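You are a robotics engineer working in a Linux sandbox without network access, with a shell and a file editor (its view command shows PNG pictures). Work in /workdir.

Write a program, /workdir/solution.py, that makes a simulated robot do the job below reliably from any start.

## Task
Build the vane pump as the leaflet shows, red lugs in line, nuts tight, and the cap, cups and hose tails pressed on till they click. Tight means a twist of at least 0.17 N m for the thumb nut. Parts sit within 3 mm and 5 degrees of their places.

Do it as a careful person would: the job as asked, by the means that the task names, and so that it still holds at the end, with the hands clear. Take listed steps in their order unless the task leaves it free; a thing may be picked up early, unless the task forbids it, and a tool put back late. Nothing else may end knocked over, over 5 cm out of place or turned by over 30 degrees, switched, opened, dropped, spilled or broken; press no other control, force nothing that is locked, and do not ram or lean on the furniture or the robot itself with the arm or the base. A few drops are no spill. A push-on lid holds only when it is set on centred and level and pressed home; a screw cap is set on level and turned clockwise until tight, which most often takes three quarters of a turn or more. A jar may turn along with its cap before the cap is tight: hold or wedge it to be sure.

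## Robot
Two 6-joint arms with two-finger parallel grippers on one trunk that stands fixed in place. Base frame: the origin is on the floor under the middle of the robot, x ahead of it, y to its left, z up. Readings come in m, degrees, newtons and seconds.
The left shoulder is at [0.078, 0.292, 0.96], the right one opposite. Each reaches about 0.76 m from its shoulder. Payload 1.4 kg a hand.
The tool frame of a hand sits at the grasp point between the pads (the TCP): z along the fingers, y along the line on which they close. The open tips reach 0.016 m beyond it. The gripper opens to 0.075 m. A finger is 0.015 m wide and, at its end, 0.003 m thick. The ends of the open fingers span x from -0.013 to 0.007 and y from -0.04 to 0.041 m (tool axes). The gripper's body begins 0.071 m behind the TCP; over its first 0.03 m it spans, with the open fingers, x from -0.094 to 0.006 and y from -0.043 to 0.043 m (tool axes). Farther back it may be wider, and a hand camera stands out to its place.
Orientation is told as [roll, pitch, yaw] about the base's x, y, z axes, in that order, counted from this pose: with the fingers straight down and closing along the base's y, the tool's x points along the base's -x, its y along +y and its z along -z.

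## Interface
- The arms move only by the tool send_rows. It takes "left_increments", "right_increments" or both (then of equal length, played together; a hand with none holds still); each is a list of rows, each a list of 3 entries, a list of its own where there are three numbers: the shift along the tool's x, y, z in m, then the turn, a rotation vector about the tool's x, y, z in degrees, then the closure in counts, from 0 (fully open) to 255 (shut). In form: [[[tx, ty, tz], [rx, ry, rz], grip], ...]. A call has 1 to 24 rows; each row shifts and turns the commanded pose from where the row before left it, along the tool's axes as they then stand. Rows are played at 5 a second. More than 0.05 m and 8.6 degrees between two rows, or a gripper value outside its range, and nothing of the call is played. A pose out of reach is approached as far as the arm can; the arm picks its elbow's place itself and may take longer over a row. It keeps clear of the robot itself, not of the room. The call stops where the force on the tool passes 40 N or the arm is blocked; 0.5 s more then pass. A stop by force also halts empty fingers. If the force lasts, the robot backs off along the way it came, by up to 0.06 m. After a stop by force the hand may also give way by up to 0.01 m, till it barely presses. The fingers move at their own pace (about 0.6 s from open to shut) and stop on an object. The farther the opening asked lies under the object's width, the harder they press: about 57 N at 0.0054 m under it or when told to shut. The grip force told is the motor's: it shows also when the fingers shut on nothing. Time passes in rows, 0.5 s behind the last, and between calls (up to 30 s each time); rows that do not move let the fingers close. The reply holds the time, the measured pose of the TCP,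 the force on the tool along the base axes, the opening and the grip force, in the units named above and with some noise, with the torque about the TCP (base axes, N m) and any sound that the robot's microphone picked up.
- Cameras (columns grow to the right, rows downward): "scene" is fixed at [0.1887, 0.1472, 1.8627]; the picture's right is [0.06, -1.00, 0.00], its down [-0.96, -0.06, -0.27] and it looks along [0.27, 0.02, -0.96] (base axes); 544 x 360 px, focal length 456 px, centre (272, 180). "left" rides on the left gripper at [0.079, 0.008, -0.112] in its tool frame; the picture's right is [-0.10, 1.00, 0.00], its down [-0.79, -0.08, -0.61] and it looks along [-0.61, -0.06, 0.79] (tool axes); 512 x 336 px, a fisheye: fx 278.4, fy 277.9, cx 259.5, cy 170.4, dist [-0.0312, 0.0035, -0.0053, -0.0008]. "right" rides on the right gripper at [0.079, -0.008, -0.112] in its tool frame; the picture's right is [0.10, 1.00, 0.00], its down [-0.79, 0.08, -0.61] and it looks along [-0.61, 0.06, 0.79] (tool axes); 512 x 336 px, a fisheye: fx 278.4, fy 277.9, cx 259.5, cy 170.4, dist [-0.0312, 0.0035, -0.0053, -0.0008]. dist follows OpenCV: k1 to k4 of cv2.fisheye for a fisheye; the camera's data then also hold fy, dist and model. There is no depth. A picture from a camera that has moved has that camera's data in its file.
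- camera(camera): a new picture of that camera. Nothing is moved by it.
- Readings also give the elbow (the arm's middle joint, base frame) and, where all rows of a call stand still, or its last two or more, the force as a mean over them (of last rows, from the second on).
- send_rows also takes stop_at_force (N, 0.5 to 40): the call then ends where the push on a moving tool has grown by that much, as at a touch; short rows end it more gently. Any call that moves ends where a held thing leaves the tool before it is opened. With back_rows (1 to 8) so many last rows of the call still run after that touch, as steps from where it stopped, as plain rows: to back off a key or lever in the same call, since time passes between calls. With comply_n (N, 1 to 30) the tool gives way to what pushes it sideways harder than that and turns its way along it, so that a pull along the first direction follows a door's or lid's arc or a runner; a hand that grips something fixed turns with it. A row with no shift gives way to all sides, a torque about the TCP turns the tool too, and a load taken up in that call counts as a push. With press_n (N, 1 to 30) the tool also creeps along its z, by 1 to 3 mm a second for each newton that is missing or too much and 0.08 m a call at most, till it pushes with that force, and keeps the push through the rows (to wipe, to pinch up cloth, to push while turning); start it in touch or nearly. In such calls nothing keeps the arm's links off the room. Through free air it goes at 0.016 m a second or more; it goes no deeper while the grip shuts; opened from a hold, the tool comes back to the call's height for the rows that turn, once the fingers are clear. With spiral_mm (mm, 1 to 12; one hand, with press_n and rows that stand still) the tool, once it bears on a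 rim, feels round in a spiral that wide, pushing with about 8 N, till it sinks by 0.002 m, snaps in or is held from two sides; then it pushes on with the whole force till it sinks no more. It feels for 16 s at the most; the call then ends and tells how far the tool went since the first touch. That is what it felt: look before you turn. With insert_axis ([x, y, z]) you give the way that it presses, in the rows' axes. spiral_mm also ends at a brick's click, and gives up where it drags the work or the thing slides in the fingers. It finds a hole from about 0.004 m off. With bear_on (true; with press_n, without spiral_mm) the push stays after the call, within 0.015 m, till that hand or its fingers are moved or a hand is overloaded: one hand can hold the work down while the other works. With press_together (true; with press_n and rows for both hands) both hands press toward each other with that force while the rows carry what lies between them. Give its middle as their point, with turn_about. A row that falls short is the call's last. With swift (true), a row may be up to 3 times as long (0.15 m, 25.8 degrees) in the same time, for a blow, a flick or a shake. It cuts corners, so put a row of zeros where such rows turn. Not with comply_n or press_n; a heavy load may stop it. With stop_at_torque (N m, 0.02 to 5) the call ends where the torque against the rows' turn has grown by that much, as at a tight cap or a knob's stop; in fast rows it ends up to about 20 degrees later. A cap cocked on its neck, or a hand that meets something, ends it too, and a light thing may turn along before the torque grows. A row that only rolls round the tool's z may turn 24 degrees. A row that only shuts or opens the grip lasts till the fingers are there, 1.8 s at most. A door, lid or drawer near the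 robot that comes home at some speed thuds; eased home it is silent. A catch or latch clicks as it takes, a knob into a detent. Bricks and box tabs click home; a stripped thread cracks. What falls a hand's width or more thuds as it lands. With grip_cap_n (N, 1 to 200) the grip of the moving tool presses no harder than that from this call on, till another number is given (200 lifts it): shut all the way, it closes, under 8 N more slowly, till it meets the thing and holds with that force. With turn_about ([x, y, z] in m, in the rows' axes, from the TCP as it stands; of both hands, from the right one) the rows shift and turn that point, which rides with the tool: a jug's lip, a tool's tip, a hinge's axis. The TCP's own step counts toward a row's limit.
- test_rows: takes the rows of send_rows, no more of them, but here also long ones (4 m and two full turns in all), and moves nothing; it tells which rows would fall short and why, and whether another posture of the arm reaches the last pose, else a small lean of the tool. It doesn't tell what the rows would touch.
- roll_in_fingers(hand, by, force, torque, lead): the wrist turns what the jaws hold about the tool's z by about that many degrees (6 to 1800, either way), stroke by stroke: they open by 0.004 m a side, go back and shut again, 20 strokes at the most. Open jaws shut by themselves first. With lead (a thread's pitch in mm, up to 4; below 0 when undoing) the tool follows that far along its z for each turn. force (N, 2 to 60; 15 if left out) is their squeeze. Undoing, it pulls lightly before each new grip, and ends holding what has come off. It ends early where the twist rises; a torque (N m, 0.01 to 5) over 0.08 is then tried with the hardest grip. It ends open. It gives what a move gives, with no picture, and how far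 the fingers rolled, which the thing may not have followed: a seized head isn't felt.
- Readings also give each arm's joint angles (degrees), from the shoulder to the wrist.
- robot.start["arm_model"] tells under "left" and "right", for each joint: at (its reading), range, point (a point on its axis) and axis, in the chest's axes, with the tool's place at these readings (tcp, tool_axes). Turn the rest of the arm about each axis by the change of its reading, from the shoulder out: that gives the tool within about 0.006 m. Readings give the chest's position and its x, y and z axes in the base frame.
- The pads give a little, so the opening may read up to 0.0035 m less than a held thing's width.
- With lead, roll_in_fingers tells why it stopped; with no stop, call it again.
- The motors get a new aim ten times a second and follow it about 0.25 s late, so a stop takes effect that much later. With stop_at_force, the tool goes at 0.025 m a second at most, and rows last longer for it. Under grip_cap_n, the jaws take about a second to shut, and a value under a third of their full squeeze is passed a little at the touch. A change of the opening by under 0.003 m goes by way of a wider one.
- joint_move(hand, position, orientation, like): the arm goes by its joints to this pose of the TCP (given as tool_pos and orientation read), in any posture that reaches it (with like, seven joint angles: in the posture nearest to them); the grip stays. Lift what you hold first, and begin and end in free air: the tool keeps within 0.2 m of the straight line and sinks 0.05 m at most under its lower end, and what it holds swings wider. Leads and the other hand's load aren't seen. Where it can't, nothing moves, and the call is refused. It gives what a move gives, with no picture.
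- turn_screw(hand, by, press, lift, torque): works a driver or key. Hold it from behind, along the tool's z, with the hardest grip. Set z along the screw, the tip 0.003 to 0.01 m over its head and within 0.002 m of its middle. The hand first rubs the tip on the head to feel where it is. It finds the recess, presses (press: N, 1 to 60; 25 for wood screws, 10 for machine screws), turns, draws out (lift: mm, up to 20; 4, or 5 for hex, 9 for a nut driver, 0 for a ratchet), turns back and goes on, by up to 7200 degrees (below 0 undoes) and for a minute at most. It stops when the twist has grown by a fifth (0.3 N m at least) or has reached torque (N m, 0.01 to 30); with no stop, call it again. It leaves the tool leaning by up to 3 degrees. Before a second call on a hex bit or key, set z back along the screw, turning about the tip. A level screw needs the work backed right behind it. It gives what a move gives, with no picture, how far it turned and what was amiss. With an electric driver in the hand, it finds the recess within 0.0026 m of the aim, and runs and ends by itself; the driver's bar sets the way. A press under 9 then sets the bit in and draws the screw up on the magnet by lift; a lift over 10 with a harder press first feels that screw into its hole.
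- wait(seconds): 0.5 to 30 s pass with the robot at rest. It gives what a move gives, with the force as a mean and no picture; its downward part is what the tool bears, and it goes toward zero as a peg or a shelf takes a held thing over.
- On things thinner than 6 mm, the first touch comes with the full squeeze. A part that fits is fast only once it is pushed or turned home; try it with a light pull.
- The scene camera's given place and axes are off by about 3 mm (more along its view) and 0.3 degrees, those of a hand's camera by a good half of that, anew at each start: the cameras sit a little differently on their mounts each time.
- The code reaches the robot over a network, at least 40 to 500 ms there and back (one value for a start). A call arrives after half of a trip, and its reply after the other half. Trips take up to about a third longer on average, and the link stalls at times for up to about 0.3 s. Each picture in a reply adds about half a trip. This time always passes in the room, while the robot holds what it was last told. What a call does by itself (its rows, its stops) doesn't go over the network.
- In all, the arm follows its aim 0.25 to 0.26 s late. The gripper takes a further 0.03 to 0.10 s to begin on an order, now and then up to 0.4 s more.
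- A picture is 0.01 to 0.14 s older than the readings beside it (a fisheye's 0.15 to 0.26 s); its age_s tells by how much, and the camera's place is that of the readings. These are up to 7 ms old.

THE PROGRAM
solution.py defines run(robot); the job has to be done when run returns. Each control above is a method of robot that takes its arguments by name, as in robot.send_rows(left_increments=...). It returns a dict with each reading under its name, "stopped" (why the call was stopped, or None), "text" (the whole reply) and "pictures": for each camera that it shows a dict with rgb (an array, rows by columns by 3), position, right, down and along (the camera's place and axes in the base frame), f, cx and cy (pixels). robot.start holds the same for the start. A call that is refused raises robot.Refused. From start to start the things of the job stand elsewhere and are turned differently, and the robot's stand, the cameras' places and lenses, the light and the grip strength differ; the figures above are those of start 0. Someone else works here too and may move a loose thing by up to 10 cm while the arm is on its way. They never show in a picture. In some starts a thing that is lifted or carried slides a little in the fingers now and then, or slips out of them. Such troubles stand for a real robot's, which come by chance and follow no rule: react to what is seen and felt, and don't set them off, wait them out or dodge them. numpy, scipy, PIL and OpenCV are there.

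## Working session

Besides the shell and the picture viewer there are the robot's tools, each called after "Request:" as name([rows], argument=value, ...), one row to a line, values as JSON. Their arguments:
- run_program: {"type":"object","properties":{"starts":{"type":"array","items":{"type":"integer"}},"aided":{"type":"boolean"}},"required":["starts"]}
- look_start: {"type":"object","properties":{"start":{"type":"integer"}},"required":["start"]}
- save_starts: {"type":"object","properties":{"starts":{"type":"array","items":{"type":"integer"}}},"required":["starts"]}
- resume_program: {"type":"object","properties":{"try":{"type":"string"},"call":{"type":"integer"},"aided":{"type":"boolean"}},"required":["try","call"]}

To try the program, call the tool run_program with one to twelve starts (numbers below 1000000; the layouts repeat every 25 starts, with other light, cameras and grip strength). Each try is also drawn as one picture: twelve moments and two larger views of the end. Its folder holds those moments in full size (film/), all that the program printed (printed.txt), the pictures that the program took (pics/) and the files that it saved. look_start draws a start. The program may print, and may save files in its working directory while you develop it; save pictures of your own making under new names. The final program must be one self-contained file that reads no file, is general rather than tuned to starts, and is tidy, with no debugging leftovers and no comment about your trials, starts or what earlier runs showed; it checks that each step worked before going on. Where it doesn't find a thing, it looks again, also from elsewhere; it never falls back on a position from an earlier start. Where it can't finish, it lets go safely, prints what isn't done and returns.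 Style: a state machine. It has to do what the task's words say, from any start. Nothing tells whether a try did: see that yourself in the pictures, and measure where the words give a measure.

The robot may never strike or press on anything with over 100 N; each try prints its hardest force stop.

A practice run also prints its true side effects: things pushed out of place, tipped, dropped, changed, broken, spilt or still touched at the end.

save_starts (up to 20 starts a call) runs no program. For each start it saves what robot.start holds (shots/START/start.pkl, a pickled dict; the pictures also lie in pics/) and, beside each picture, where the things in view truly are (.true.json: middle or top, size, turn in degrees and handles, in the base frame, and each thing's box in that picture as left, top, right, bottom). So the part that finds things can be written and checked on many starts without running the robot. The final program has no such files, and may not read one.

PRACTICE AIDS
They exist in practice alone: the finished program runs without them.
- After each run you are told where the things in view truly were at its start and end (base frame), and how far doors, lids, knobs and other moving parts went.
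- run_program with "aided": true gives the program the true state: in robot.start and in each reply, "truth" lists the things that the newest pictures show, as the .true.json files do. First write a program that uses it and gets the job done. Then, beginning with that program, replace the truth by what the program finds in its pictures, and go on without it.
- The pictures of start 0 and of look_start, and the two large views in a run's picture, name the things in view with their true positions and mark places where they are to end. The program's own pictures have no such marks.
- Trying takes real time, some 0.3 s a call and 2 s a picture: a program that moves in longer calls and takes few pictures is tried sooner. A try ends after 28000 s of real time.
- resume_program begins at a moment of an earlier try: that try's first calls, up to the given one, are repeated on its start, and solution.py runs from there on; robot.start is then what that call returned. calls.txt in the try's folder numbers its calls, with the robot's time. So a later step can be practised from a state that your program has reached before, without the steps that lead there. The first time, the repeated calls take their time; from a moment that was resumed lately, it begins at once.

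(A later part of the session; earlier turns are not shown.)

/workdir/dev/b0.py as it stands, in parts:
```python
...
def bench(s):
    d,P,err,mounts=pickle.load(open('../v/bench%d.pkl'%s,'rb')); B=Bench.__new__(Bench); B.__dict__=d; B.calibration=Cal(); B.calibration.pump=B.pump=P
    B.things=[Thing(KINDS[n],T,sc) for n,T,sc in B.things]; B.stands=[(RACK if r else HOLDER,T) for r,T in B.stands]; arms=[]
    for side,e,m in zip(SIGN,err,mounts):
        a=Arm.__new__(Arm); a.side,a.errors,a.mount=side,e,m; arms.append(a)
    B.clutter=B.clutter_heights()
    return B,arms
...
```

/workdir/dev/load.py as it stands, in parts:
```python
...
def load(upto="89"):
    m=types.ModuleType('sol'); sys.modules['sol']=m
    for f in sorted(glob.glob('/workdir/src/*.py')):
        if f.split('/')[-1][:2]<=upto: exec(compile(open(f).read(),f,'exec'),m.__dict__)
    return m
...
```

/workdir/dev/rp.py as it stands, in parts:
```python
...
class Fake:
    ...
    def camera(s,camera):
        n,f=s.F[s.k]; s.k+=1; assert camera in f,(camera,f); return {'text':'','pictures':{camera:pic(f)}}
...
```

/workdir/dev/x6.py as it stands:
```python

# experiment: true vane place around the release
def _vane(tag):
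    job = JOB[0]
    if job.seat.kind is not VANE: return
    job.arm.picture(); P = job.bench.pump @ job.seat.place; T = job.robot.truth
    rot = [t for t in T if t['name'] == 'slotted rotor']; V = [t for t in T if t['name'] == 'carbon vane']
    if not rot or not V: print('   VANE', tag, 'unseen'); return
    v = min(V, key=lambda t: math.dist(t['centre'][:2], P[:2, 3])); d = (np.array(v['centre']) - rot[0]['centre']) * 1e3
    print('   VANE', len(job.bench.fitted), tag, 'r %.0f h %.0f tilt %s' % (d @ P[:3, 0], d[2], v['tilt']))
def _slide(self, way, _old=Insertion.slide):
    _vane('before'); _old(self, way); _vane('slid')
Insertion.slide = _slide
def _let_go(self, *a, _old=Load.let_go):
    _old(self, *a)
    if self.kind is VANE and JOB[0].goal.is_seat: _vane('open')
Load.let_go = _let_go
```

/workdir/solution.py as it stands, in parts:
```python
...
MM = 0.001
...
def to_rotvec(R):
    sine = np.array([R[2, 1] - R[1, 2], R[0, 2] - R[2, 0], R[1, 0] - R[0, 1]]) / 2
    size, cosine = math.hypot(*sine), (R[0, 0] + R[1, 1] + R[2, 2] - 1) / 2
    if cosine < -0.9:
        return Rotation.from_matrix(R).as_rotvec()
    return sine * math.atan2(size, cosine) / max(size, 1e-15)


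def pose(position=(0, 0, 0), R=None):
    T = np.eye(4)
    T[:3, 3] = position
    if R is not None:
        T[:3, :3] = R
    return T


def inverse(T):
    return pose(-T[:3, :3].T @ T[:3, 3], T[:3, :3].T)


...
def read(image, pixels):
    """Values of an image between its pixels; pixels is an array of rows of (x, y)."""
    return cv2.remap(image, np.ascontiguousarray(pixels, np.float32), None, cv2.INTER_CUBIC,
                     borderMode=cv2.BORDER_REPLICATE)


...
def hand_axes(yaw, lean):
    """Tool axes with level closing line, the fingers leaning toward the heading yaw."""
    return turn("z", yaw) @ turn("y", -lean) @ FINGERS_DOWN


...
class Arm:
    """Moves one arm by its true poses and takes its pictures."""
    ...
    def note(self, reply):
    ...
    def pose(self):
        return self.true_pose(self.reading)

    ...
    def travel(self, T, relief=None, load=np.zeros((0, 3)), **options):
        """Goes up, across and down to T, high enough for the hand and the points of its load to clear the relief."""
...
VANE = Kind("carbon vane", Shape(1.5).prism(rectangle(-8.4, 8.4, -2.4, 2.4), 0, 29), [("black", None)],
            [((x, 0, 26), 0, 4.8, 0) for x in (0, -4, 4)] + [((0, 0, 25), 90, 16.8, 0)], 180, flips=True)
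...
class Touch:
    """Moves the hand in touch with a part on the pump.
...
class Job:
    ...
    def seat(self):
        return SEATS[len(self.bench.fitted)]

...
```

View /workdir/v/a.png

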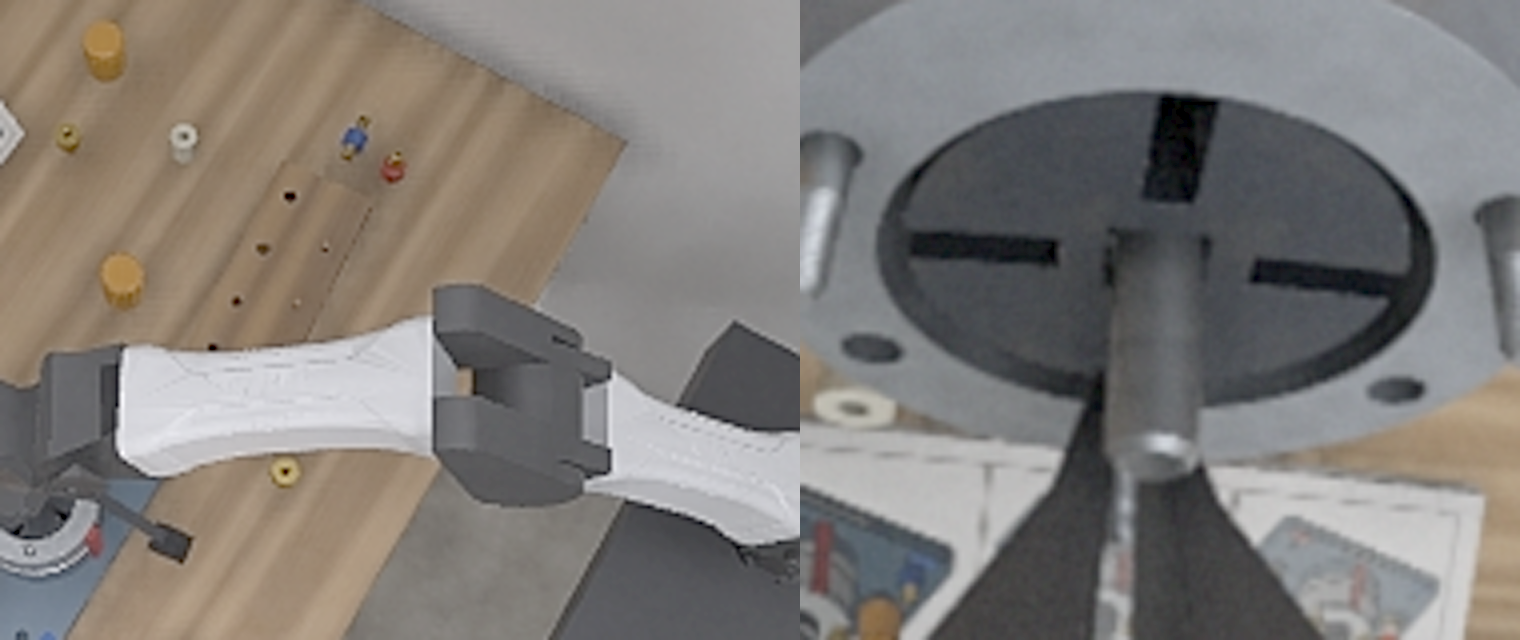

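```bash
cd /workdir && cat dev/x5.py; echo ------; cat src/90_dbg.py; echo -----; cat src/50_plan.py; cat dev/build.py
```

```text
# experiment: stop after the vanes
def _choose(self, _old=Job.choose):
    return State.FINISH if len(self.bench.fitted) == 8 else _old(self)
Job.choose = _choose
def _finish(self, _old=Job.finish):
    if len(self.bench.fitted) == 8:
        arm = self.arm; view = viewpoint(arm, self.bench.pump[:3, 3] + UP * 0.08, 0, 0)
        if view is not None: arm.travel(view, self.bench.relief(), rest=2)
        dbg_shot(arm.picture(), [], 'vanes'); return None
    return _old(self)
Job.finish = _finish
------


import sys, time, pickle, traceback
np.set_printoptions(linewidth=250, suppress=True, precision=1)
cv2.setNumThreads(1)
SHOTS = []
import resource
def dbg_cpu(): return "cpu %.0f rss %d" % (time.process_time(), resource.getrusage(0).ru_maxrss >> 10)
def dbg_shot(p, items, tag):
    im = cv2.resize(p.rgb, None, fx=2, fy=2, interpolation=cv2.INTER_CUBIC)
    for sh, T in items:
        for u in p.project(carry(T, visible_edges(p, sh, T)[0])): cv2.circle(im, (int((u[0]+.5)*32), int((u[1]+.5)*32)), 9, (0, 255, 0), -1, cv2.LINE_AA, 4)
    cv2.putText(im, '%d %s' % (len(SHOTS), tag), (280, 30), 0, 0.8, (255, 255, 0), 2); cv2.imwrite('s%03d.jpg' % len(SHOTS), im[..., ::-1])
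    d = {k: v for k, v in p.__dict__.items() if k not in ('arm', 'tones', 'rgb', 'free')}; d['free'] = np.packbits(p.free); d['png'] = cv2.imencode('.png', p.rgb)[1]
    pickle.dump(dict(pic=d, tag=tag, poses=[T for _, T in items], side=p.arm.side, width=p.arm.width, truth=JOB[0].robot.truth, fitted=len(JOB[0].bench.fitted) if JOB[0].bench else -1, pump=JOB[0].bench and JOB[0].bench.pump), open('s%03d.pkl' % len(SHOTS), 'wb'))
    print('     shot', len(SHOTS), tag); SHOTS.append(tag)
def dbg_shots(pictures, thing):
    for p in pictures: dbg_shot(p, [thing.solid] if thing else [], 'fallen')
def dbg_truth(job):
    kind = job.seat.kind; P = job.bench.pump @ job.seat.place; c = carry(P, kind.middle); L = [t for t in job.robot.truth if t['name'] == kind.name]
    if not L: return ''
    t = min(L, key=lambda t: math.dist(t['centre'], c))
    return 'TRUTH %s foot %.0f tilt %s yaw %s' % ((np.array(t['centre']) - c) / MM, (t['foot_top_z'][0] - TABLE) / MM, t['tilt'], t['yaw'])
def dbg_search(job, before):
    now = job.bench.things; f = lambda t: '%s(%d,%d,%d)r%d/%.2f' % (t.kind.name, *((t.middle - [0, 0, TABLE]) * 1e3), t.rest, t.score)
    same = lambda a, b: a.kind is b.kind and math.dist(a.middle, b.middle) < .012 and a.rest == b.rest
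    print('   SEARCH', len(now), 'of', 20 - len(job.bench.fitted), 'gone', [f(a) for a in before if not any(same(a, b) for b in now)], 'new', [f(a) for a in now if not any(same(a, b) for b in before)])
    print('   truth', [(t['name'], np.round(np.array(t['centre']) * 1e3).tolist(), t['tilt']) for t in job.robot.seen if t['name'] == job.seat.kind.name][-8:])
class Tap:
    def __init__(s, robot): s.r = robot; s.start = robot.start; s.Refused = robot.Refused; s.truth = []; s.seen = []; s.n = 0; s.f = open('trace.txt', 'w', buffering=1)
    def __getattr__(s, n):
        def f(**k):
            x = getattr(s.r, n)(**k); s.n += 1
            s.f.write('%d %s %s\n%s\n' % (s.n, n, {a: (len(b) if 'incr' in a else b) for a, b in k.items()}, '' if n == 'camera' else x['text']))
            for l in x['text'].splitlines():
                if l.startswith('heard'): print('   >>', l)
            if x.get('truth'): s.truth = x['truth']; s.seen = [t for t in s.seen if not any(t['name'] == u['name'] and math.dist(t['centre'], u['centre']) < .002 for u in s.truth)][-60:] + s.truth
            return x
        return f
JOB = []
def run(robot):
    out = sys.stdout; sys.stdout = open('log.txt', 'w', buffering=1); t = time.time()
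    try:
        JOB.append(Job(Tap(robot))); JOB[0].run()
    except Exception:
        traceback.print_exc(file=sys.stdout); print(traceback.format_exc().splitlines()[-1], file=out)
    print('real %.0f' % (time.time() - t)); sys.stdout = out; print('fitted', JOB[0].bench and len(JOB[0].bench.fitted), 'calls', JOB[0].robot.n, 'real %.0f' % (time.time() - t))
-----


# ---------------------------------------------------------------- room for the hand

class Relief:
    """Heights over the bench on a millimetre grid, widened sideways by each of four margins."""

    MARGINS, CORNER, SIZE = (1, 3, 7, 14), np.array([0.0, -0.8, TABLE]), (1050, 1700)

    def __init__(self, solids, clutter):
        self.layers = np.zeros((len(self.MARGINS), *self.SIZE), np.uint8)
        pieces = [(piece - self.CORNER) / MM for piece in pieces_of(solids)]
        for piece in sorted(pieces, key=lambda piece: piece[:, 2].max()):
            hull = cv2.convexHull(np.round(piece[:, [1, 0]] * 8).astype(np.int32))
            top = int(np.clip(round(piece[:, 2].max()), 0, 255))
            for layer, margin in zip(self.layers, self.MARGINS):
                cv2.fillConvexPoly(layer, hull, top, shift=3)
                cv2.polylines(layer, [hull], True, top, 2 * margin, shift=3)
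        onto = np.c_[np.eye(2) * CELL, (BENCH[0, 0] - self.CORNER)[1::-1]] / MM
        for layer, margin in zip(self.layers, self.MARGINS):
            wide = cv2.dilate(clutter, np.ones((2 * round(margin * MM / CELL) + 1,) * 2))
            np.maximum(layer, cv2.warpAffine(wide, onto, self.SIZE[::-1], borderMode=cv2.BORDER_REPLICATE), out=layer)

    def depths(self, poses, points):
        """For each margin and pose, how many mm the deepest of these points lies under the relief."""
        R, offset = np.float32(poses[:, :3, :3]), np.float32((poses[:, :3, 3:] - self.CORNER[:, None]) / MM)
        x, y, z = np.moveaxis(R @ np.float32(points.T / MM) + offset, 1, 0)
        cells = (np.clip(x + 0.5, 0, self.SIZE[0] - 1).astype(np.int32) * self.SIZE[1]
                 + np.clip(y + 0.5, 0, self.SIZE[1] - 1).astype(np.int32))
        return np.array([(layer.ravel()[cells] - z).max(1) for layer in self.layers])


def box_points(xs, ys, zs, spacing):
    axes = [np.linspace(a, b, math.ceil((b - a) / spacing) + 1) for a, b in (xs, ys, zs)]
    grid = np.stack(np.meshgrid(*axes), -1).reshape(-1, 3)
    return grid[((grid == grid.min(0)) | (grid == grid.max(0))).any(1)]


@functools.lru_cache(maxsize=None)
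def hand_points(side, opening):
    """Points on the outside of the hand, in the tool's frame."""
    finger = [(x, y, PAD_END - 0.8) for x in np.linspace(-PAD_SIDE, PAD_SIDE, 4) for y in (0, 3)]
    for z in (*range(10, -30, -5), *range(-32, -70, -8)):
        back, thickness = -6.4 + 0.675 * (z - 16.4), np.interp(z, [-62, -50, -12, 12], [26, 23.5, 7.7, 3])
        finger += list(box_points((back, 8), (0, thickness), (z, z), 6 if z > -30 else 9))
    parts = [finger_points(finger, sign, opening) for sign in (1, -1)]
    parts += [box_points((-94, 8), (-46, 46), (-112, -68), 13), box_points((-86, 0), (-42, 42), (-205, -125), 21),
              carry(nominal_mount(side), box_points((-17, 17), (-12, 12), (-25, 1), 9) * MM) / MM,
              box_points((16, 56), (-15, 15), (-130, -112), 15)]
    return np.concatenate(parts) * MM


WRIST_MOTOR = box_points((45, 100), (-31, 31), (-31, 31), 21) * MM


def tool_costs(arm, relief, tools, openings, most_lift=0.0, lift_cost=0.0, rise=40, roll=12):
    """How awkward each of these tool poses is, and by how many mm it must be raised to be clear.

    The line on which the fingers close may slope by roll degrees."""
    costs, lifts = np.full(len(tools), np.inf), np.zeros(len(tools))
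    level = np.flatnonzero((np.abs(tools[:, 2, 1]) < math.sin(math.radians(roll))) & (tools[:, 2, 2] < -0.2))
    q, high = arm.rough_joints(tools[level]), arm.rough_joints(shifted(tools[level], UP * rise * MM))
    room, bend = np.minimum(joint_room(q), joint_room(high)), np.minimum(q, high)[:, 2] - LOWEST[2]
    lean = np.degrees(np.arctan2(-tools[level, 2, 0], -tools[level, 2, 2]))
    across = np.maximum(-SIGN[arm.side] * tools[level, 1, 3] - 0.05, 0) / 0.1
    strain = (((lean - 15) / 30) ** 2 + ((q[:, 4] - 90) / 45) ** 2 + (q[:, 5] / 110) ** 2 + across ** 2
              + sum(np.maximum(1 - left / ample, 0) ** 2 * cost for left, ample, cost in ((room, 15, 2), (bend, 35, 2), (bend, 23, 12))))
    if len(level):
        room[relief.depths(wrist_poses(arm.side, tools[level], q), WRIST_MOTOR)[-1] > -3] = 0
    openings = np.broadcast_to(openings, len(tools))[level]
    for opening in np.unique(openings):
        chosen = (openings == opening) & (room > 0)
        needs = np.maximum(relief.depths(tools[level[chosen]], hand_points(arm.side, opening)) + 1, 0)
        options = np.where(needs <= most_lift, needs * lift_cost + [[5], [2], [0.6], [0]], np.inf)
        costs[level[chosen]] = strain[chosen] + options.min(0)
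        lifts[level[chosen]] = np.take_along_axis(needs, options.argmin(0)[None], 0)[0]
    return costs, lifts


# ---------------------------------------------------------------- what is where

PLATFORM = Shape().prism(rectangle(0, 178, -800, 800), 0, 140), pose(UP * TABLE)


class Bench:
    """The pump as far as it is built, the loose parts, and all else on the bench."""

    def __init__(self, calibration, pictures):
        self.calibration, self.pump, self.fitted, self.things, self.stands = calibration, calibration.pump, [], [], []
        self.pump_shape, overview = base_shape(), Overview(pictures, self.pump_solids())
        self.find_stands(overview)
        self.bare = overview.bare | covered(self.solids(), 10)
        self.top = ~widened(~widened(self.bare, 60), 57)
        self.find_things(overview, self.top)
        self.bare = (self.bare | covered(self.solids(), 25)) & self.top
        self.clutter = self.clutter_heights()
        self.foreign = widened(~self.bare, 15) & (len(self.things) == len(SEATS))

    def clutter_heights(self):
        """Whatever hides the wood may rise as a leaflet leans, or as a wall where no wood lies before it."""
        hidden = cv2.morphologyEx(np.uint8(~self.bare), cv2.MORPH_OPEN, np.ones((5, 5))) > 0
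        rows = np.arange(len(hidden))[:, None]
        last_wood = np.maximum.accumulate(np.where(hidden, -1, rows))
        heights = np.where(hidden & (last_wood >= 0), 20 + 1.43 * (rows - last_wood) * CELL / MM, 0)
        return np.uint8(np.minimum(np.where(hidden.mean(0) > 0.95, 255, heights), 255))

    def sight_pump(self, pictures, blockers=()):
        """The pump's pose as these pictures show it, or None; if it has been moved, its new place is noted."""
        def fit_at(T, picture):
            return locate(picture, self.pump_shape, T, self.calibration.doubt(picture) * 4, blockers)

        fit = fit_at(self.pump, max(pictures, key=lambda picture: share_shown(picture, BASE, self.pump)
                                    / math.dist(picture.eye[:3, 3], self.pump[:3, 3])))
        dbg("   pump %.2f/%d" % (fit.support, fit.seen), twist_between(self.pump, fit.pose, pictures[0].tool[:3, 3]))
        if fit.support < 0.6:
            guesses = [self.pump @ at(0, 0, 0, yaw) for yaw in (0, -12, 12)] + pump_guesses(pictures)
            rough, picture = best_fit(pictures, self.pump_shape, guesses, blockers)
            other = fit_at(on_table(rough.pose), picture)
            dbg("   pump anew %.2f %.2f/%d" % (rough.support, other.support, other.seen), twist_between(self.pump, other.pose, self.pump[:3, 3]))
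            if other.support > max(fit.support + 0.1, 0.55) and other.seen > 80:
                fit = other
        if fit.support < 0.42 or fit.seen < 40:
            return None
        moved = twist_between(self.pump, fit.pose, self.pump[:3, 3])
        if fit.support > 0.55 and math.hypot(*moved[3:5]) + 2 * abs(moved[2]) > 6:
            dbg("   PUMP MOVED", moved)
            self.pump = on_table(fit.pose)
        return fit.pose

    def pump_solids(self):
        return [(BASE, self.pump)] + [(seat.kind.shape, self.pump @ seat.place) for seat in self.fitted]

    def solids(self, *but):
        return (self.pump_solids() + [(stand.shape, T) for stand, T in self.stands]
                + [thing.solid for thing in self.things if thing not in but])

    def relief(self, *but):
        return Relief(self.solids(*but) + [PLATFORM], self.clutter)

    def things_of(self, kind):
        return [thing for thing in self.things if thing.kind is kind]

    def fit(self, seat):
        self.fitted.append(seat)
        self.pump_shape.add(seat.kind.shape, seat.place)

    def find_stands(self, overview):
        before, self.stands = dict(self.stands), []
        for stand in (RACK, HOLDER):
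            free = ~covered([(other.shape, T) for other, T in self.stands], 12)
            if (T := overview.stand(stand, free, before.get(stand))) is not None:
                self.stands.append((stand, T))

    def find_things(self, overview, where):
        kinds, self.things = [seat.kind for seat in SEATS[len(self.fitted):]], []
        nearness = np.clip(1 - (np.linalg.norm(BENCH - self.pump[:3, 3], axis=-1) - 0.38) / 0.3, 0.3, 1)
        self.things = overview.things(kinds, self.stands, self.solids(), where * nearness * ~covered([(BASE, self.pump)], 2))

    def renew(self, pictures):
        """Finds all loose things anew, away from what else has lain on the bench from the start."""
        self.sight_pump(pictures)
        overview = Overview(pictures, self.pump_solids())
        self.find_stands(overview)
        self.find_things(overview, (self.top & (self.clutter == 0)) * np.where(self.foreign, 0.4, 1))

    def find_fallen(self, pictures, seat):
        """A part for this seat that lies on one of the pump's level faces, or None."""
        solids, views = self.pump_solids(), []
        for picture in map(copy.copy, pictures):
            if (seen := self.sight_pump([picture])) is not None:
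                picture.eye = self.pump @ inverse(seen) @ picture.eye
                views.append(picture.without_edges(self.pump_shape, self.pump))
        places = np.concatenate([BENCH[covered(solids, 0, level - 2) & ~covered(solids, 1, level + 2)] + UP * level * MM
                                 for level in (DECK, HOUSING, LID, LID + 8)])
        for thing in find_by_edges(views, seat.kind, places, solids) if views else ():
            in_seat = abs(thing.pose[2, 2]) > 0.5 and math.dist(thing.middle[:2], (self.pump @ seat.place)[:2, 3]) < 5 * MM
            if thing.score > 0.35 and not in_seat:
                return thing
        return None

    def spots(self, kind):
        """Free places at which a part can be set down."""
        free = self.bare & ~covered(self.solids(), 0)
        room = cv2.distanceTransform(np.pad(np.uint8(free), 1), cv2.DIST_L2, 3)[1:-1, 1:-1] * CELL - kind.radius
        score = np.minimum(room, 0.06) - 0.05 * np.linalg.norm(BENCH[..., :2] - [0.38, 0], axis=-1)
        spots = []
        while len(spots) < 8 and (score := np.where(room > 0.03, score, -1)).max() > -1:
            spots.append(np.float64(BENCH[np.unravel_index(score.argmax(), score.shape)]))
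            room[np.linalg.norm(BENCH - spots[-1], axis=-1) < 0.08] = 0
        return spots


# ---------------------------------------------------------------- choosing grasps

def opening_for(width, gap):
    return np.minimum(np.round(width + 2 * gap), 75)


class Holds:
    """For each grasp of a part at pose T, the cost of the best of its like poses, that pose and the hand's lift.

    Tool poses near the shunned ones cost more; a turning part needs room for a sixth of a turn."""

    def __init__(self, arm, relief, kind, T, grasps, openings, *limits, turning=False, shunned=()):
        like = T @ kind.symmetries
        tools = like[:, None] @ grasps
        found = tool_costs(arm, relief, tools.reshape(-1, 4, 4), np.tile(openings, len(like)), *limits)
        costs, lifts = (values.reshape(len(like), -1) for values in found)
        for tool in shunned:
            costs = costs + 1.5 * np.exp(4 * ((tools[..., :3, :3] * tool[:3, :3]).sum((-1, -2)) - 3))
        if turning:
            costs = np.max([np.roll(costs, steps, 0) for steps in range(5)], 0)
        best, each = costs.argmin(0), np.arange(len(grasps))
        self.costs, self.poses, self.lifts = costs[best, each], like[best], lifts[best, each]


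class Pick:
    """How to take a part: the arm, the tool's pose, the width gripped and the opening before.

    A makeshift grip only serves to set the part down elsewhere."""

    def __init__(self, thing, arm, tool, width, opening):
        self.thing, self.arm, self.tool, self.width, self.opening = thing, arm, tool, width, opening
        self.makeshift = False

    def follow(self, T):
        """The part has been seen at this pose."""
        self.tool, self.thing.pose = T @ inverse(self.thing.pose) @ self.tool, T


Goal = collections.namedtuple("Goal", "pose lift is_seat")


class Route:
    """The easiest way of a part to its seat, if need be by setting it down and taking it anew."""

    EASY, REGRASP = 8.0, 4.0

    def __init__(self, arms, bench, seat, failed=(), missed=()):
        """failed and missed list the tool's poses in which the part would not go in, or could not be gripped."""
        self.arms, self.bench, self.seat, self.kind, self.relief = arms, bench, seat, seat.kind, bench.relief()
        self.failed, self.missed = failed, missed
        self.direct = np.array([self.at_seat(arm, self.kind.grasps, self.kind.widths).costs for arm in arms])

    def at_seat(self, arm, grasps, widths):
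        return Holds(arm, self.relief, self.kind, self.bench.pump @ self.seat.place, grasps, opening_for(widths, 2.5),
                     self.seat.drop, 0.1, self.seat.hover, turning=self.seat.hold == "thread", shunned=self.failed)

    def at_rest(self, arm, relief, T, gap):
        most_lift = 4.0 if T[2, 2] ** 2 > 0.5 else 10.0
        shunned = [tool for tool in self.missed if math.dist(tool[:2, 3], T[:2, 3]) < self.kind.radius + 0.04]
        holds = Holds(arm, relief, self.kind, T, self.kind.grasps, opening_for(self.kind.widths, gap), most_lift, 0.5, 30,
                      shunned=shunned)
        holds.costs += self.kind.poor
        return holds

    def stops(self):
        """Poses in which the part can be set down, the costs from there on, and with them those of each grasp."""
        poses = [pose(spot, turn("z", yaw)) @ rest for spot in self.bench.spots(self.kind) for rest in self.kind.rests
                 for yaw in self.kind.yaws(rest, 45)]
        costs = np.array([[self.at_rest(arm, self.relief, T, 9).costs for arm in self.arms] for T in poses])
        costs, onward = costs.reshape(-1, *self.direct.shape), self.direct
        for _ in range(3):
            values = (costs + onward).min((1, 2)) + self.REGRASP
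            onward = np.minimum(self.direct, (costs + values[:, None, None]).min(0, initial=np.inf))
        return poses, values, onward

    def start(self, things, *absent):
        """The best pick of one of these parts, were some others absent; or None."""
        picks = []
        for thing in things:
            relief = self.bench.relief(thing, *absent)
            picks += [(thing, k, gap, self.at_rest(arm, relief, thing.pose, gap), extra)
                      for k, arm in enumerate(self.arms) for gap, extra in ((9, 0), (4, 1.5))]
        if not picks:
            return None
        totals = np.array([holds.costs + extra + self.direct[k] for _, k, _, holds, extra in picks])
        if totals.min() > self.EASY:
            totals = np.array([holds.costs + extra + self.stops[2][k] for _, k, _, holds, extra in picks])
        best, g = np.unravel_index(totals.argmin(), totals.shape)
        thing, k, gap, holds, _ = picks[best]
        self.note = (totals.min(), holds.costs[g], self.direct[k][g], holds.lifts[g])  # dbg
        if np.isinf(totals.min()):
            return None
        tool, width = shifted(holds.poses[g] @ self.kind.grasps[g], UP * holds.lifts[g] * MM), self.kind.widths[g]
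        return Pick(thing, self.arms[k], tool, width, opening_for(width, gap))

    def destination(self, load, reluctance):
        """The goal for a held part, or None; reluctance is a cost for going straight to the seat."""
        arm, grasps, widths = load.arm, inverse(load.place)[None], np.array([load.width])
        seat = self.at_seat(arm, grasps, widths)
        options = [(seat.costs[0] + reluctance, seat)]
        for T, value in zip(*self.stops[:2]) if options[0][0] > self.EASY else ():
            holds = Holds(arm, self.relief, self.kind, T, grasps, opening_for(widths, 4), 2.5 if T[2, 2] ** 2 > 0.5 else 4.0, 0.5)
            options.append((holds.costs[0] + min(value, 80), holds))
        cost, holds = min(options, key=lambda option: option[0])
        self.note = cost, seat.costs[0]  # dbg
        return None if np.isinf(cost) else Goal(holds.poses[0], holds.lifts[0], holds is seat)
import glob,sys,re
final=len(sys.argv)>1; out=''
for f in sorted(glob.glob('/workdir/src/*.py')):
    if final and 'dbg' in f: continue
    out+=open(f).read()
if final:
    out=''.join(l for l in out.splitlines(True) if not re.match(r'\s*dbg\w*\(',l) and '# dbg' not in l)
    out=re.sub(r'\n{4,}','\n\n\n',out); assert 'dbg' not in out
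compile(out,'solution.py','exec'); open('/workdir/solution.py','w').write(out); print(len(out.splitlines()),'lines')
```

```bash
cd /workdir && python dev/build.py && cat dev/x5.py dev/x6.py >> solution.py && cat >> solution.py <<'E'

def _follow(self, poses, *a, _old=Touch.follow, **k):
    _old(self, poses, *a, **k)
    if getattr(self, 'load', None) and self.load.kind is VANE:
        d = (inverse(JOB[0].bench.pump @ self.seat.place) @ self.load.pose)
        print('      vane believed', d[:3, 3] / MM, np.degrees(to_rotvec(d[:3, :3])), 'F', self.arm.force)
Touch.follow = _follow
E
```

```text
2702 lines
```

Request:
run_program(starts=[204], aided=true)

```text
start 204: the program ran to its end; ended at 515 s after 302 calls; force stops 0; side effects: none; picture: runs/057_start204/film.png
truly, at the start (base frame, m): slotted rotor middle [0.355, 0.185, 0.755], turned -174.0 degrees; cylinder ring middle [0.639, 0.183, 0.755], turned -111.0 degrees; end plate middle [0.668, 0.337, 0.75], turned 171.0 degrees; carbon vane middle [0.466, 0.271, 0.763], turned 17.0 degrees; carbon vane middle [0.475, 0.241, 0.763], turned 17.0 degrees; carbon vane middle [0.485, 0.21, 0.763], turned 17.0 degrees; carbon vane middle [0.494, 0.18, 0.763], turned 17.0 degrees; dowel pin middle [0.429, -0.139, 0.754], turned 84.0 degrees; ball bearing middle [0.35, -0.341, 0.744], turned 58.0 degrees; felt filter middle [0.62, -0.394, 0.753], turned -137.0 degrees; felt filter middle [0.703, -0.12, 0.753], turned -61.0 degrees; thumb nut middle [0.365, -0.273, 0.752], turned -146.0 degrees; thumb nut middle [0.402, -0.186, 0.752], turned -33.0 degrees; thumb nut middle [0.705, -0.347, 0.752], turned 47.0 degrees; blue hose tail middle [0.498, -0.474, 0.75], turned 5.0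 degrees; red hose tail middle [0.455, -0.461, 0.761], turned -93.0 degrees
truly, at the end (base frame, m): slotted rotor middle [0.547, -0.055, 0.807], turned 179.0 degrees; cylinder ring middle [0.547, -0.055, 0.807], turned -90.0 degrees; end plate middle [0.668, 0.337, 0.75], turned 171.0 degrees; carbon vane middle [0.547, -0.035, 0.807], turned -91.0 degrees; carbon vane middle [0.527, -0.054, 0.807], turned 0.0 degrees; carbon vane middle [0.546, -0.075, 0.807], turned 89.0 degrees; carbon vane middle [0.567, -0.055, 0.807], turned 0.0 degrees; ball bearing middle [0.35, -0.341, 0.744], turned 58.0 degrees; felt filter middle [0.62, -0.394, 0.753], turned -137.0 degrees; felt filter middle [0.703, -0.12, 0.753], turned -61.0 degrees; thumb nut middle [0.365, -0.273, 0.752], turned -146.0 degrees; thumb nut middle [0.402, -0.186, 0.752], turned -33.0 degrees; thumb nut middle [0.705, -0.347, 0.752], turned 47.0 degrees; blue hose tail middle [0.498, -0.474, 0.75], turned 5.0 degrees; red hose tail middle [0.455, -0.461, 0.761], turned -93.0 degrees; bearing cap middle [0.395, 0.007, 0.757], turned -143.0 degrees
fitted 8 calls 302 real 423
```

```bash
cd /workdir && awk '/^## 4 /{f=1} f' runs/057_start204/log.txt | grep -v "settle\|shot\|pump \|held" | cut -c1-200 | head -120
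```

```text
## 4 carbon vane left [8.8 0.3 inf 0. ] [ 16.  53.  74.  51.  81. -57.] at [494.6 182.7 762.4] rest 0 
# APPROACH t 248.8 call 137 cpu 54 rss 200
   hover 0.74 0.80/59 [ 0.3  2.  -0.   0.4] miss [ 0.2  0.6 -4. ]
# GRASP t 255.8 call 140 cpu 54 rss 200
   at 0.79/58 [ 0.1 -0.2 -0.3  0.5]
   closed 16.2 31.5 [-1.4  0.7  2.2]
# CARRY t 265.6 call 148 cpu 54 rss 200
   goal lift 0.0 False [8.5 inf] slide 1.1
# SET_DOWN t 270.3 call 149 cpu 54 rss 200
   down [ 1.4 -0.7  1.4]
# CHOOSE t 279.1 call 156 cpu 55 rss 200
## 4 carbon vane right [4.4 0.3 4.1 0. ] [ 34.  26. 128.  -4.  83. -11.] at [369.  -75.8 754.5] rest 0 
# APPROACH t 279.1 call 156 cpu 55 rss 200
   hover 0.82 0.88/77 [ 0.8 -3.3  3.8 -0.1] miss [1.5 2.9 0.8]
# GRASP t 289.1 call 161 cpu 55 rss 200
   at 0.85/76 [-0.1  0.5 -1.2  0.8]
   closed 4.3 33.6 [-0.5  0.8  0.3]
# CARRY t 298.7 call 168 cpu 56 rss 200
   goal lift 15.2 True [4.1 4.1] slide 0.4
# INSERT t 304.1 call 169 cpu 56 rss 200
   way ['2.7@27', '3.4@-83'] [ 28.  54.  49.  49. 102.  23.]
     hover [-2.4  1.9  0.4]
      vane believed [-1.  -0.3 23.1] [ 5.9 -4.1 -0.4] F [0.7 0.1 1.5]
      vane believed [-0.3 -3.6 22.2] [ 6.1 -4.6 -0.3] F [5.3 3.9 0.4]
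      vane believed [-1.5 -1.1 13.9] [-0.2  0.6 -0.2] F [-1.6 -0.3  2.8]
   try (0, 0) [-0.7 -2.  -6. ] [ 1.6  0.4 -6.9] [  0.3  -2.  -15.2  -0.3   0.   -0.5]
# RELEASE t 315.5 call 176 cpu 56 rss 200
   release [ 0.3 -2.  14.8 -0.3  0.  -0.5] h 16.8
   VANE 4 before r 19 h 14 tilt 1
      vane believed [-2.3 -0.4 13.8] [-0.  -0.3 -0.5] F [ 1.1 -1.2  2.1]
   slid 0.8 [ 0.2 -3.1 14.7  0.3 -0.3  0.2] [ 1.1 -1.2  2.1]
   VANE 4 slid r 19 h 14 tilt 0
   VANE 4 open r 20 h 0 tilt 0
# CHECK t 323.8 call 183 cpu 56 rss 200
   heights 0.0:0.00 2.5:0.00 5.2:0.29 7.8:0.34 9.5:0.15 12.2:0.18 15.0:0.19 18.2:0.33 19.8:0.31 22.1:0.20 25.3:0.13 28.0:0.12 31.0:0.08 31.4:0.09
   seen h 7.8 score 0.34 TRUTH [-0.1 -3.3  1.3] foot 52 tilt 0 yaw 0.0
   check None None True 0.0 False OK
# CHOOSE t 323.8 call 184 cpu 57 rss 200
## 5 carbon vane left [10.5  2.7  7.8  0. ] [ 12.  30. 141. -38. 115.  19.] at [463.9 274.2 762.1] rest 0 
# APPROACH t 323.8 call 184 cpu 58 rss 200
   hover 0.81 0.87/54 [-4.2  3.9 -3.2 -0.5] miss [-0.1 -2.3 -1.4]
# GRASP t 335.1 call 188 cpu 58 rss 200
   at 0.91/37 [-1.2  1.2  1.6 -0. ]
   closed 4.1 33.8 [-1.6 -0.4  0.4]
# CARRY t 344.2 call 195 cpu 58 rss 200
   goal lift 17.7 True [7.5 7.5] slide 0.4
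# INSERT t 349.9 call 196 cpu 58 rss 200
   way ['3.7@58', '100.4@168'] [ 23.  62.  42.  48.  40. -55.]
     hover [ 1.5  0.2 -4.2]
      vane believed [ 1.9 -6.2 30.4] [ -6.6  10.9 179.3] F [-0.7  0.5  3.3]
      vane believed [-0.8 -0.  26.4] [ -7.1  10.5 179.5] F [4.1 0.9 0.1]
      vane believed [ 5.1 -1.8 15.4] [   1.8   -0.2 -179.4] F [ 1.7 -0.9  0.1]
   try (0, 0) [-4.6  0.4 -0.5] [ 2.  -0.9 -4.5] [ -2.8  -4.8 -15.5   0.9   0.6  -1.4]
# RELEASE t 361.1 call 203 cpu 59 rss 200
   release [-2.8 -4.8 14.5  0.9  0.6 -1.4] h 15.5
   VANE 5 before r 24 h 14 tilt 1
      vane believed [-0.9 -1.7 15. ] [   0.7    0.2 -179.4] F [2.2 0.9 4.8]
   slid 6.1 [ 0.7  0.2 14.1  0.2  0.7 -0.9] [2.2 0.9 4.8]
   VANE 5 slid r 19 h 14 tilt 1
   VANE open unseen
# CHECK t 369.4 call 210 cpu 59 rss 200
   heights -0.5:0.44 2.7:0.35 5.7:0.33 7.5:0.31 11.0:0.44 12.9:0.38 15.2:0.29 17.9:0.21 20.3:0.20 22.9:0.18 26.1:0.22 28.2:0.16 29.8:0.11 31.4:0.11
   seen h -0.5 score 0.44 TRUTH [-1.4 -3.2  1.3] foot 52 tilt 0 yaw -89.0
   check None None True 0.0 False OK
# CHOOSE t 369.4 call 211 cpu 59 rss 200
## 6 carbon vane left [4.9 1.5 3.4 0. ] [ 13.  30. 124.  -7. 108.  23.] at [474.3 243.6 762.3] rest 0 
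# APPROACH t 369.4 call 211 cpu 60 rss 200
   hover 0.82 0.88/55 [-1.5  0.7 -0.9  0.2] miss [-2.1  0.8 -1.8]
# GRASP t 375.9 call 214 cpu 60 rss 200
   at 0.89/53 [-0.4 -0.3 -0.7  0.1]
   closed 4.0 32.7 [3.2 1.5 0.9]
# CARRY t 385.1 call 221 cpu 60 rss 200
   goal lift 15.6 True [3.5 3.5] slide 1.2
# INSERT t 389.9 call 222 cpu 60 rss 200
   way ['6.5@-84', '100.4@166'] [ 42.  57.  47.  47. 114.  33.]
     hover [-0.6 -0.6  3.4]
      vane believed [-0.4  2.7 32.3] [   7.6   10.1 -179.4] F [ 0.8 -1.1  5.1]
      vane believed [-2.3 -0.1 32.6] [ -7.6 -10.  179.4] F [-0.3 -2.9  3. ]
     lags [ 0.7 -1.3  2.1]
      vane believed [-2.2 -4.2 31.7] [ -7.9  -9.8 179.4] F [ 0.1 -4.7  3.7]
      vane believed [ 3.4  0.1 18.6] [ -2.4   0.3 179.6] F [0.  0.1 1.4]
   try (0, 0) [-2.6 -1.3  1.8] [4.1 1.1 1.3] [ -2.6   3.3 -11.9   0.6  -0.4   1.1]
# RELEASE t 401.1 call 229 cpu 61 rss 200
   release [-2.6  3.3 18.1  0.6 -0.4  1.1] h 16.9
   VANE 6 before r 21 h 16 tilt 1
      vane believed [-0.6 -0.8 16.2] [ -2.2   0.7 179.5] F [ 2.3 -2.9  1.8]
   slid 4.0 [ 0.4  0.5 15.7  0.4 -0.5  1.1] [ 2.3 -2.9  1.8]
   VANE 6 slid r 19 h 13 tilt 2
   VANE 6 open r 19 h 0 tilt 0
# CHECK t 409.3 call 236 cpu 61 rss 200
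   heights 0.2:0.52 2.2:0.34 4.6:0.34 7.6:0.24 10.1:0.23 12.5:0.20 15.2:0.21 17.6:0.19 20.1:0.20 22.3:0.17 24.9:0.17 28.1:0.23 29.5:0.23 32.9:0.15
   seen h 0.2 score 0.52 TRUTH [ 0.5 -2.5  1.3] foot 52 tilt 0 yaw 0.0
   check None None True 0.0 False OK
# CHOOSE t 409.3 call 237 cpu 61 rss 200
## 7 carbon vane left [10.8  0.4  inf  0. ] [ 13.  49.  81.  48.  81. -61.] at [483.8 213.2 762.2] rest 0 
# APPROACH t 409.3 call 237 cpu 62 rss 200
   hover 0.76 0.81/55 [-0.8  1.6  0.1  0.2] miss [-1.8  0.9 -3.1]
# GRASP t 416.4 call 240 cpu 62 rss 200
   at 0.82/57 [-0.7  0.   0.2  0.9]
   closed 16.2 32.0 [ 0.7 -1.2 -0.5]
# CARRY t 426.1 call 248 cpu 62 rss 200
   goal lift 0.0 False [10.5  inf] slide 1.1
# SET_DOWN t 430.7 call 249 cpu 63 rss 200
   down [-0.  -0.8  1.8]
# CHOOSE t 439.6 call 256 cpu 63 rss 200
## 7 carbon vane right [6.4 0.7 5.6 0. ] [ 33.  23. 141. -24.  80. -11.] at [367.5 -75.9 754.5] rest 0 
# APPROACH t 439.6 call 256 cpu 63 rss 200
   hover 0.84 0.90/76 [ 0.8 -2.6  5.2  0.9] miss [-0.8  2.5  0.5]
# GRASP t 450.1 call 261 cpu 63 rss 200
   at 0.90/75 [ 0.4 -0.1 -2.3  1.1]
   closed 4.1 32.6 [-1.   1.   0.6]
# CARRY t 462.1 call 270 cpu 64 rss 200
   goal lift 15.0 True [5.6 5.6] slide 0.1
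# INSERT t 468.1 call 271 cpu 64 rss 200
   way ['3.9@-51', '100.3@-161'] [ 16.  55.  48.  62.  50. -71.]
     hover [ 2.   0.6 -5. ]
      vane believed [ 2.4  2.  29.6] [   7.    10.7 -179.5] F [3.7 0.5 5.3]
      vane believed [-2.4 -3.6 24.5] [   6.9   10.1 -179.4] F [5.4 0.2 0.7]
      vane believed [ 3.4 -1.6 13.8] [   1.6   -0.2 -179.9] F [4.7 1.  2.8]
   try (0, 0) [-3.3  0.6 -0.1] [ 4.  -0.1 -5.3] [ -0.8   3.5 -15.9   0.4  -0.    1.1]
```

```bash
cd /workdir && python dev/build.py && cat >> solution.py <<'E'

def run(robot):
    left, right = Arm(robot, "left"), Arm(robot, "right")
    def show(tag):
        x = robot.camera(camera="left")
        for t in x.get("truth", []):
            if t["name"] in ("carbon vane", "slotted rotor") and abs(t["centre"][1] + 0.055) < 0.04:
                print(tag, {k: v for k, v in t.items() if k not in ("box", "handles")})
        print(tag, right.reading[:3, 3] * 1e3, right.joints, right.force, right.width)
    left.travel(pose([0.53, 0.09, 0.88], hand_axes(-75, 20)), rest=2, opening=75)
    show("here")
    right.grip = 255
    right.note(robot.send_rows(right_increments=[[[0, 0, 0], [0, 0, 0], 215]]))
    show("opened")
E
```

```text
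2702 lines
```

Request:
resume_program(try="055_start204", call=179, aided=true)

```text
start 204: the program ran to its end; ended at 326 s after 4 calls; force stops 0; side effects: none; picture: runs/058_start204/film.png
truly, at the start (base frame, m): slotted rotor middle [0.355, 0.185, 0.755], turned -174.0 degrees; cylinder ring middle [0.639, 0.183, 0.755], turned -111.0 degrees; end plate middle [0.668, 0.337, 0.75], turned 171.0 degrees; carbon vane middle [0.466, 0.271, 0.763], turned 17.0 degrees; carbon vane middle [0.475, 0.241, 0.763], turned 17.0 degrees; carbon vane middle [0.485, 0.21, 0.763], turned 17.0 degrees; carbon vane middle [0.494, 0.18, 0.763], turned 17.0 degrees; dowel pin middle [0.429, -0.139, 0.754], turned 84.0 degrees; ball bearing middle [0.35, -0.341, 0.744], turned 58.0 degrees; felt filter middle [0.62, -0.394, 0.753], turned -137.0 degrees; felt filter middle [0.703, -0.12, 0.753], turned -61.0 degrees; thumb nut middle [0.365, -0.273, 0.752], turned -146.0 degrees; thumb nut middle [0.402, -0.186, 0.752], turned -33.0 degrees; thumb nut middle [0.705, -0.347, 0.752], turned 47.0 degrees; blue hose tail middle [0.498, -0.474, 0.75], turned 5.0 degrees; red hose tail middle [0.455, -0.461, 0.761], turned -93.0 degrees
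truly, at the end (base frame, m): slotted rotor middle [0.547, -0.055, 0.807], turned 180.0 degrees; cylinder ring middle [0.547, -0.055, 0.807], turned -90.0 degrees; end plate middle [0.668, 0.337, 0.75], turned 171.0 degrees; carbon vane middle [0.484, 0.21, 0.763], turned 17.0 degrees; carbon vane middle [0.575, -0.055, 0.807], turned 0.0 degrees; felt filter middle [0.62, -0.394, 0.753], turned -137.0 degrees; felt filter middle [0.703, -0.12, 0.753], turned -61.0 degrees; thumb nut middle [0.365, -0.273, 0.752], turned -146.0 degrees; thumb nut middle [0.402, -0.186, 0.752], turned -33.0 degrees; thumb nut middle [0.705, -0.347, 0.752], turned 47.0 degrees; blue hose tail middle [0.498, -0.474, 0.75], turned 5.0 degrees; red hose tail middle [0.455, -0.461, 0.761], turned -93.0 degrees; bearing cap middle [0.395, 0.007, 0.757], turned -143.0 degrees; filter cup middle [0.598, -0.258, 0.76], turned -33.0 degrees; filter cup middle [0.719, -0.43, 0.76], turned 146.0 degrees; vane pump base middle [0.547, -0.055, 0.794], turned -90.0 degrees
here {'name': 'slotted rotor', 'centre': [0.547, -0.055, 0.807], 'size': [0.057, 0.057, 0.03], 'yaw': 180.0, 'tilt': 0, 'foot_top_z': [0.792, 0.822]}
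here {'name': 'carbon vane', 'centre': [0.566, -0.056, 0.821], 'size': [0.017, 0.005, 0.029], 'yaw': 0.0, 'tilt': 1, 'foot_top_z': [0.806, 0.836]}
here [568.5 -54.5 840.6] [ 27.6  54.7  58.6  37.9 102.2  23.4] [-3.1 -2.8 -0.5] 3.8
opened {'name': 'slotted rotor', 'centre': [0.547, -0.055, 0.807], 'size': [0.057, 0.057, 0.03], 'yaw': 180.0, 'tilt': 0, 'foot_top_z': [0.792, 0.822]}
opened {'name': 'carbon vane', 'centre': [0.575, -0.055, 0.807], 'size': [0.017, 0.005, 0.029], 'yaw': 0.0, 'tilt': 0, 'foot_top_z': [0.792, 0.821]}
opened [568.3 -54.1 841. ] [ 27.7  54.7  58.6  38.  102.2  23.4] [-0.1 -0.4 -0.3] 11.9
```

```bash
cd /workdir && python dev/build.py && cp solution.py /tmp/base.py && cat > /tmp/probe.py <<'E'

def run(robot):
    left, right = Arm(robot, "left"), Arm(robot, "right")
    def show(tag):
        x = robot.camera(camera="left")
        for t in x.get("truth", []):
            if t["name"] in ("carbon vane",) and abs(t["centre"][1] + 0.055) < 0.04:
                print(tag, t["centre"], t["tilt"], t["yaw"], end=" ")
        right.note(robot.wait(seconds=0.5))
        print(tag, right.reading[:3, 3] * 1e3, right.force, right.width, right.squeeze)
    def row(d=(0, 0, 0), grip=255, n=1, **k):
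        v = right.reading[:3, :3].T @ np.array(d) * MM / n
        right.note(robot.send_rows(right_increments=[[v.tolist(), [0, 0, 0], grip]] * n, **k))
    left.travel(pose([0.53, 0.09, 0.88], hand_axes(-75, 20)), rest=2, opening=75)
    show("here")
    VARIANT
    show("opened")
E
cat > /tmp/mk.py <<'E'
import sys
open('/workdir/solution.py','w').write(open('/tmp/base.py').read()+open('/tmp/probe.py').read().replace('VARIANT',sys.argv[1]))
E
python /tmp/mk.py 'row(grip_cap_n=2); show("loose"); row(grip=215)'
```

```text
2702 lines
```

Request:
resume_program(try="055_start204", call=179, aided=true)

```text
start 204: the program ran to its end; ended at 331 s after 9 calls; force stops 0; side effects: none; picture: runs/059_start204/film.png
truly, at the start (base frame, m): slotted rotor middle [0.355, 0.185, 0.755], turned -174.0 degrees; cylinder ring middle [0.639, 0.183, 0.755], turned -111.0 degrees; end plate middle [0.668, 0.337, 0.75], turned 171.0 degrees; carbon vane middle [0.466, 0.271, 0.763], turned 17.0 degrees; carbon vane middle [0.475, 0.241, 0.763], turned 17.0 degrees; carbon vane middle [0.485, 0.21, 0.763], turned 17.0 degrees; carbon vane middle [0.494, 0.18, 0.763], turned 17.0 degrees; dowel pin middle [0.429, -0.139, 0.754], turned 84.0 degrees; ball bearing middle [0.35, -0.341, 0.744], turned 58.0 degrees; felt filter middle [0.62, -0.394, 0.753], turned -137.0 degrees; felt filter middle [0.703, -0.12, 0.753], turned -61.0 degrees; thumb nut middle [0.365, -0.273, 0.752], turned -146.0 degrees; thumb nut middle [0.402, -0.186, 0.752], turned -33.0 degrees; thumb nut middle [0.705, -0.347, 0.752], turned 47.0 degrees; blue hose tail middle [0.498, -0.474, 0.75], turned 5.0 degrees; red hose tail middle [0.455, -0.461, 0.761], turned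 -93.0 degrees
truly, at the end (base frame, m): slotted rotor middle [0.547, -0.055, 0.807], turned 180.0 degrees; cylinder ring middle [0.547, -0.055, 0.807], turned -90.0 degrees; end plate middle [0.668, 0.337, 0.75], turned 171.0 degrees; carbon vane middle [0.484, 0.21, 0.763], turned 17.0 degrees; carbon vane middle [0.574, -0.055, 0.807], turned 0.0 degrees; felt filter middle [0.62, -0.394, 0.753], turned -137.0 degrees; felt filter middle [0.703, -0.12, 0.753], turned -61.0 degrees; thumb nut middle [0.365, -0.273, 0.752], turned -146.0 degrees; thumb nut middle [0.402, -0.186, 0.752], turned -33.0 degrees; thumb nut middle [0.705, -0.347, 0.752], turned 47.0 degrees; blue hose tail middle [0.498, -0.474, 0.75], turned 5.0 degrees; red hose tail middle [0.455, -0.461, 0.761], turned -93.0 degrees; bearing cap middle [0.395, 0.007, 0.757], turned -143.0 degrees; filter cup middle [0.598, -0.258, 0.76], turned -33.0 degrees; filter cup middle [0.719, -0.43, 0.76], turned 146.0 degrees; vane pump base middle [0.547, -0.055, 0.794], turned -90.0 degrees
here [0.566, -0.056, 0.821] 1 0.0 here [568.4 -54.4 841.1] [-1.1 -0.9 -0.6] 3.8 32.4
loose [0.566, -0.055, 0.821] 1 0.0 loose [568.4 -54.2 841.1] [-0.1 -0.  -0.2] 4.6 5.7
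opened [0.574, -0.055, 0.807] 0 0.0 opened [568.5 -54.3 841.1] [-0.5 -0.3 -0.4] 11.5 0.0
```

```bash
cd /workdir && python /tmp/mk.py 'right.aim = right.reading; x0 = right.reading[0, 3]
    for k in range(6):
        row((0.7, 0, 0)); print((right.reading[0, 3] - x0) / MM)
        if right.reading[0, 3] - x0 > 0.7 * MM: break
    show("moved"); row(grip=215)'
```

```text
(no output)
```

Request:
resume_program(try="055_start204", call=179, aided=true)

```text
start 204: the program ran to its end; ended at 332 s after 10 calls; force stops 0; side effects: none; picture: runs/060_start204/film.png
truly, at the start (base frame, m): slotted rotor middle [0.355, 0.185, 0.755], turned -174.0 degrees; cylinder ring middle [0.639, 0.183, 0.755], turned -111.0 degrees; end plate middle [0.668, 0.337, 0.75], turned 171.0 degrees; carbon vane middle [0.466, 0.271, 0.763], turned 17.0 degrees; carbon vane middle [0.475, 0.241, 0.763], turned 17.0 degrees; carbon vane middle [0.485, 0.21, 0.763], turned 17.0 degrees; carbon vane middle [0.494, 0.18, 0.763], turned 17.0 degrees; dowel pin middle [0.429, -0.139, 0.754], turned 84.0 degrees; ball bearing middle [0.35, -0.341, 0.744], turned 58.0 degrees; felt filter middle [0.62, -0.394, 0.753], turned -137.0 degrees; felt filter middle [0.703, -0.12, 0.753], turned -61.0 degrees; thumb nut middle [0.365, -0.273, 0.752], turned -146.0 degrees; thumb nut middle [0.402, -0.186, 0.752], turned -33.0 degrees; thumb nut middle [0.705, -0.347, 0.752], turned 47.0 degrees; blue hose tail middle [0.498, -0.474, 0.75], turned 5.0 degrees; red hose tail middle [0.455, -0.461, 0.761], turned -93.0 degrees
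truly, at the end (base frame, m): slotted rotor middle [0.547, -0.055, 0.807], turned 180.0 degrees; cylinder ring middle [0.547, -0.055, 0.807], turned -90.0 degrees; end plate middle [0.668, 0.337, 0.75], turned 171.0 degrees; carbon vane middle [0.484, 0.21, 0.763], turned 17.0 degrees; carbon vane middle [0.57, -0.055, 0.807], turned 0.0 degrees; felt filter middle [0.62, -0.394, 0.753], turned -137.0 degrees; felt filter middle [0.703, -0.12, 0.753], turned -61.0 degrees; thumb nut middle [0.365, -0.273, 0.752], turned -146.0 degrees; thumb nut middle [0.402, -0.186, 0.752], turned -33.0 degrees; thumb nut middle [0.705, -0.347, 0.752], turned 47.0 degrees; blue hose tail middle [0.498, -0.474, 0.75], turned 5.0 degrees; red hose tail middle [0.455, -0.461, 0.761], turned -93.0 degrees; bearing cap middle [0.395, 0.007, 0.757], turned -143.0 degrees; filter cup middle [0.598, -0.258, 0.76], turned -33.0 degrees; filter cup middle [0.719, -0.43, 0.76], turned 146.0 degrees; vane pump base middle [0.547, -0.055, 0.794], turned -90.0 degrees
here [0.566, -0.056, 0.821] 1 0.0 here [568.4 -54.4 841.1] [-1.1 -0.9 -0.6] 3.8 32.4
0.19999999999997797
1.1999999999999789
moved [0.567, -0.055, 0.825] 1 0.0 moved [569.6 -54.1 845.3] [-3.4 -2.2 -0.3] 3.8 32.8
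opened [0.57, -0.055, 0.807] 0 0.0 opened [570.  -54.7 845.6] [-0.  -0.  -0.1] 11.9 0.0
```

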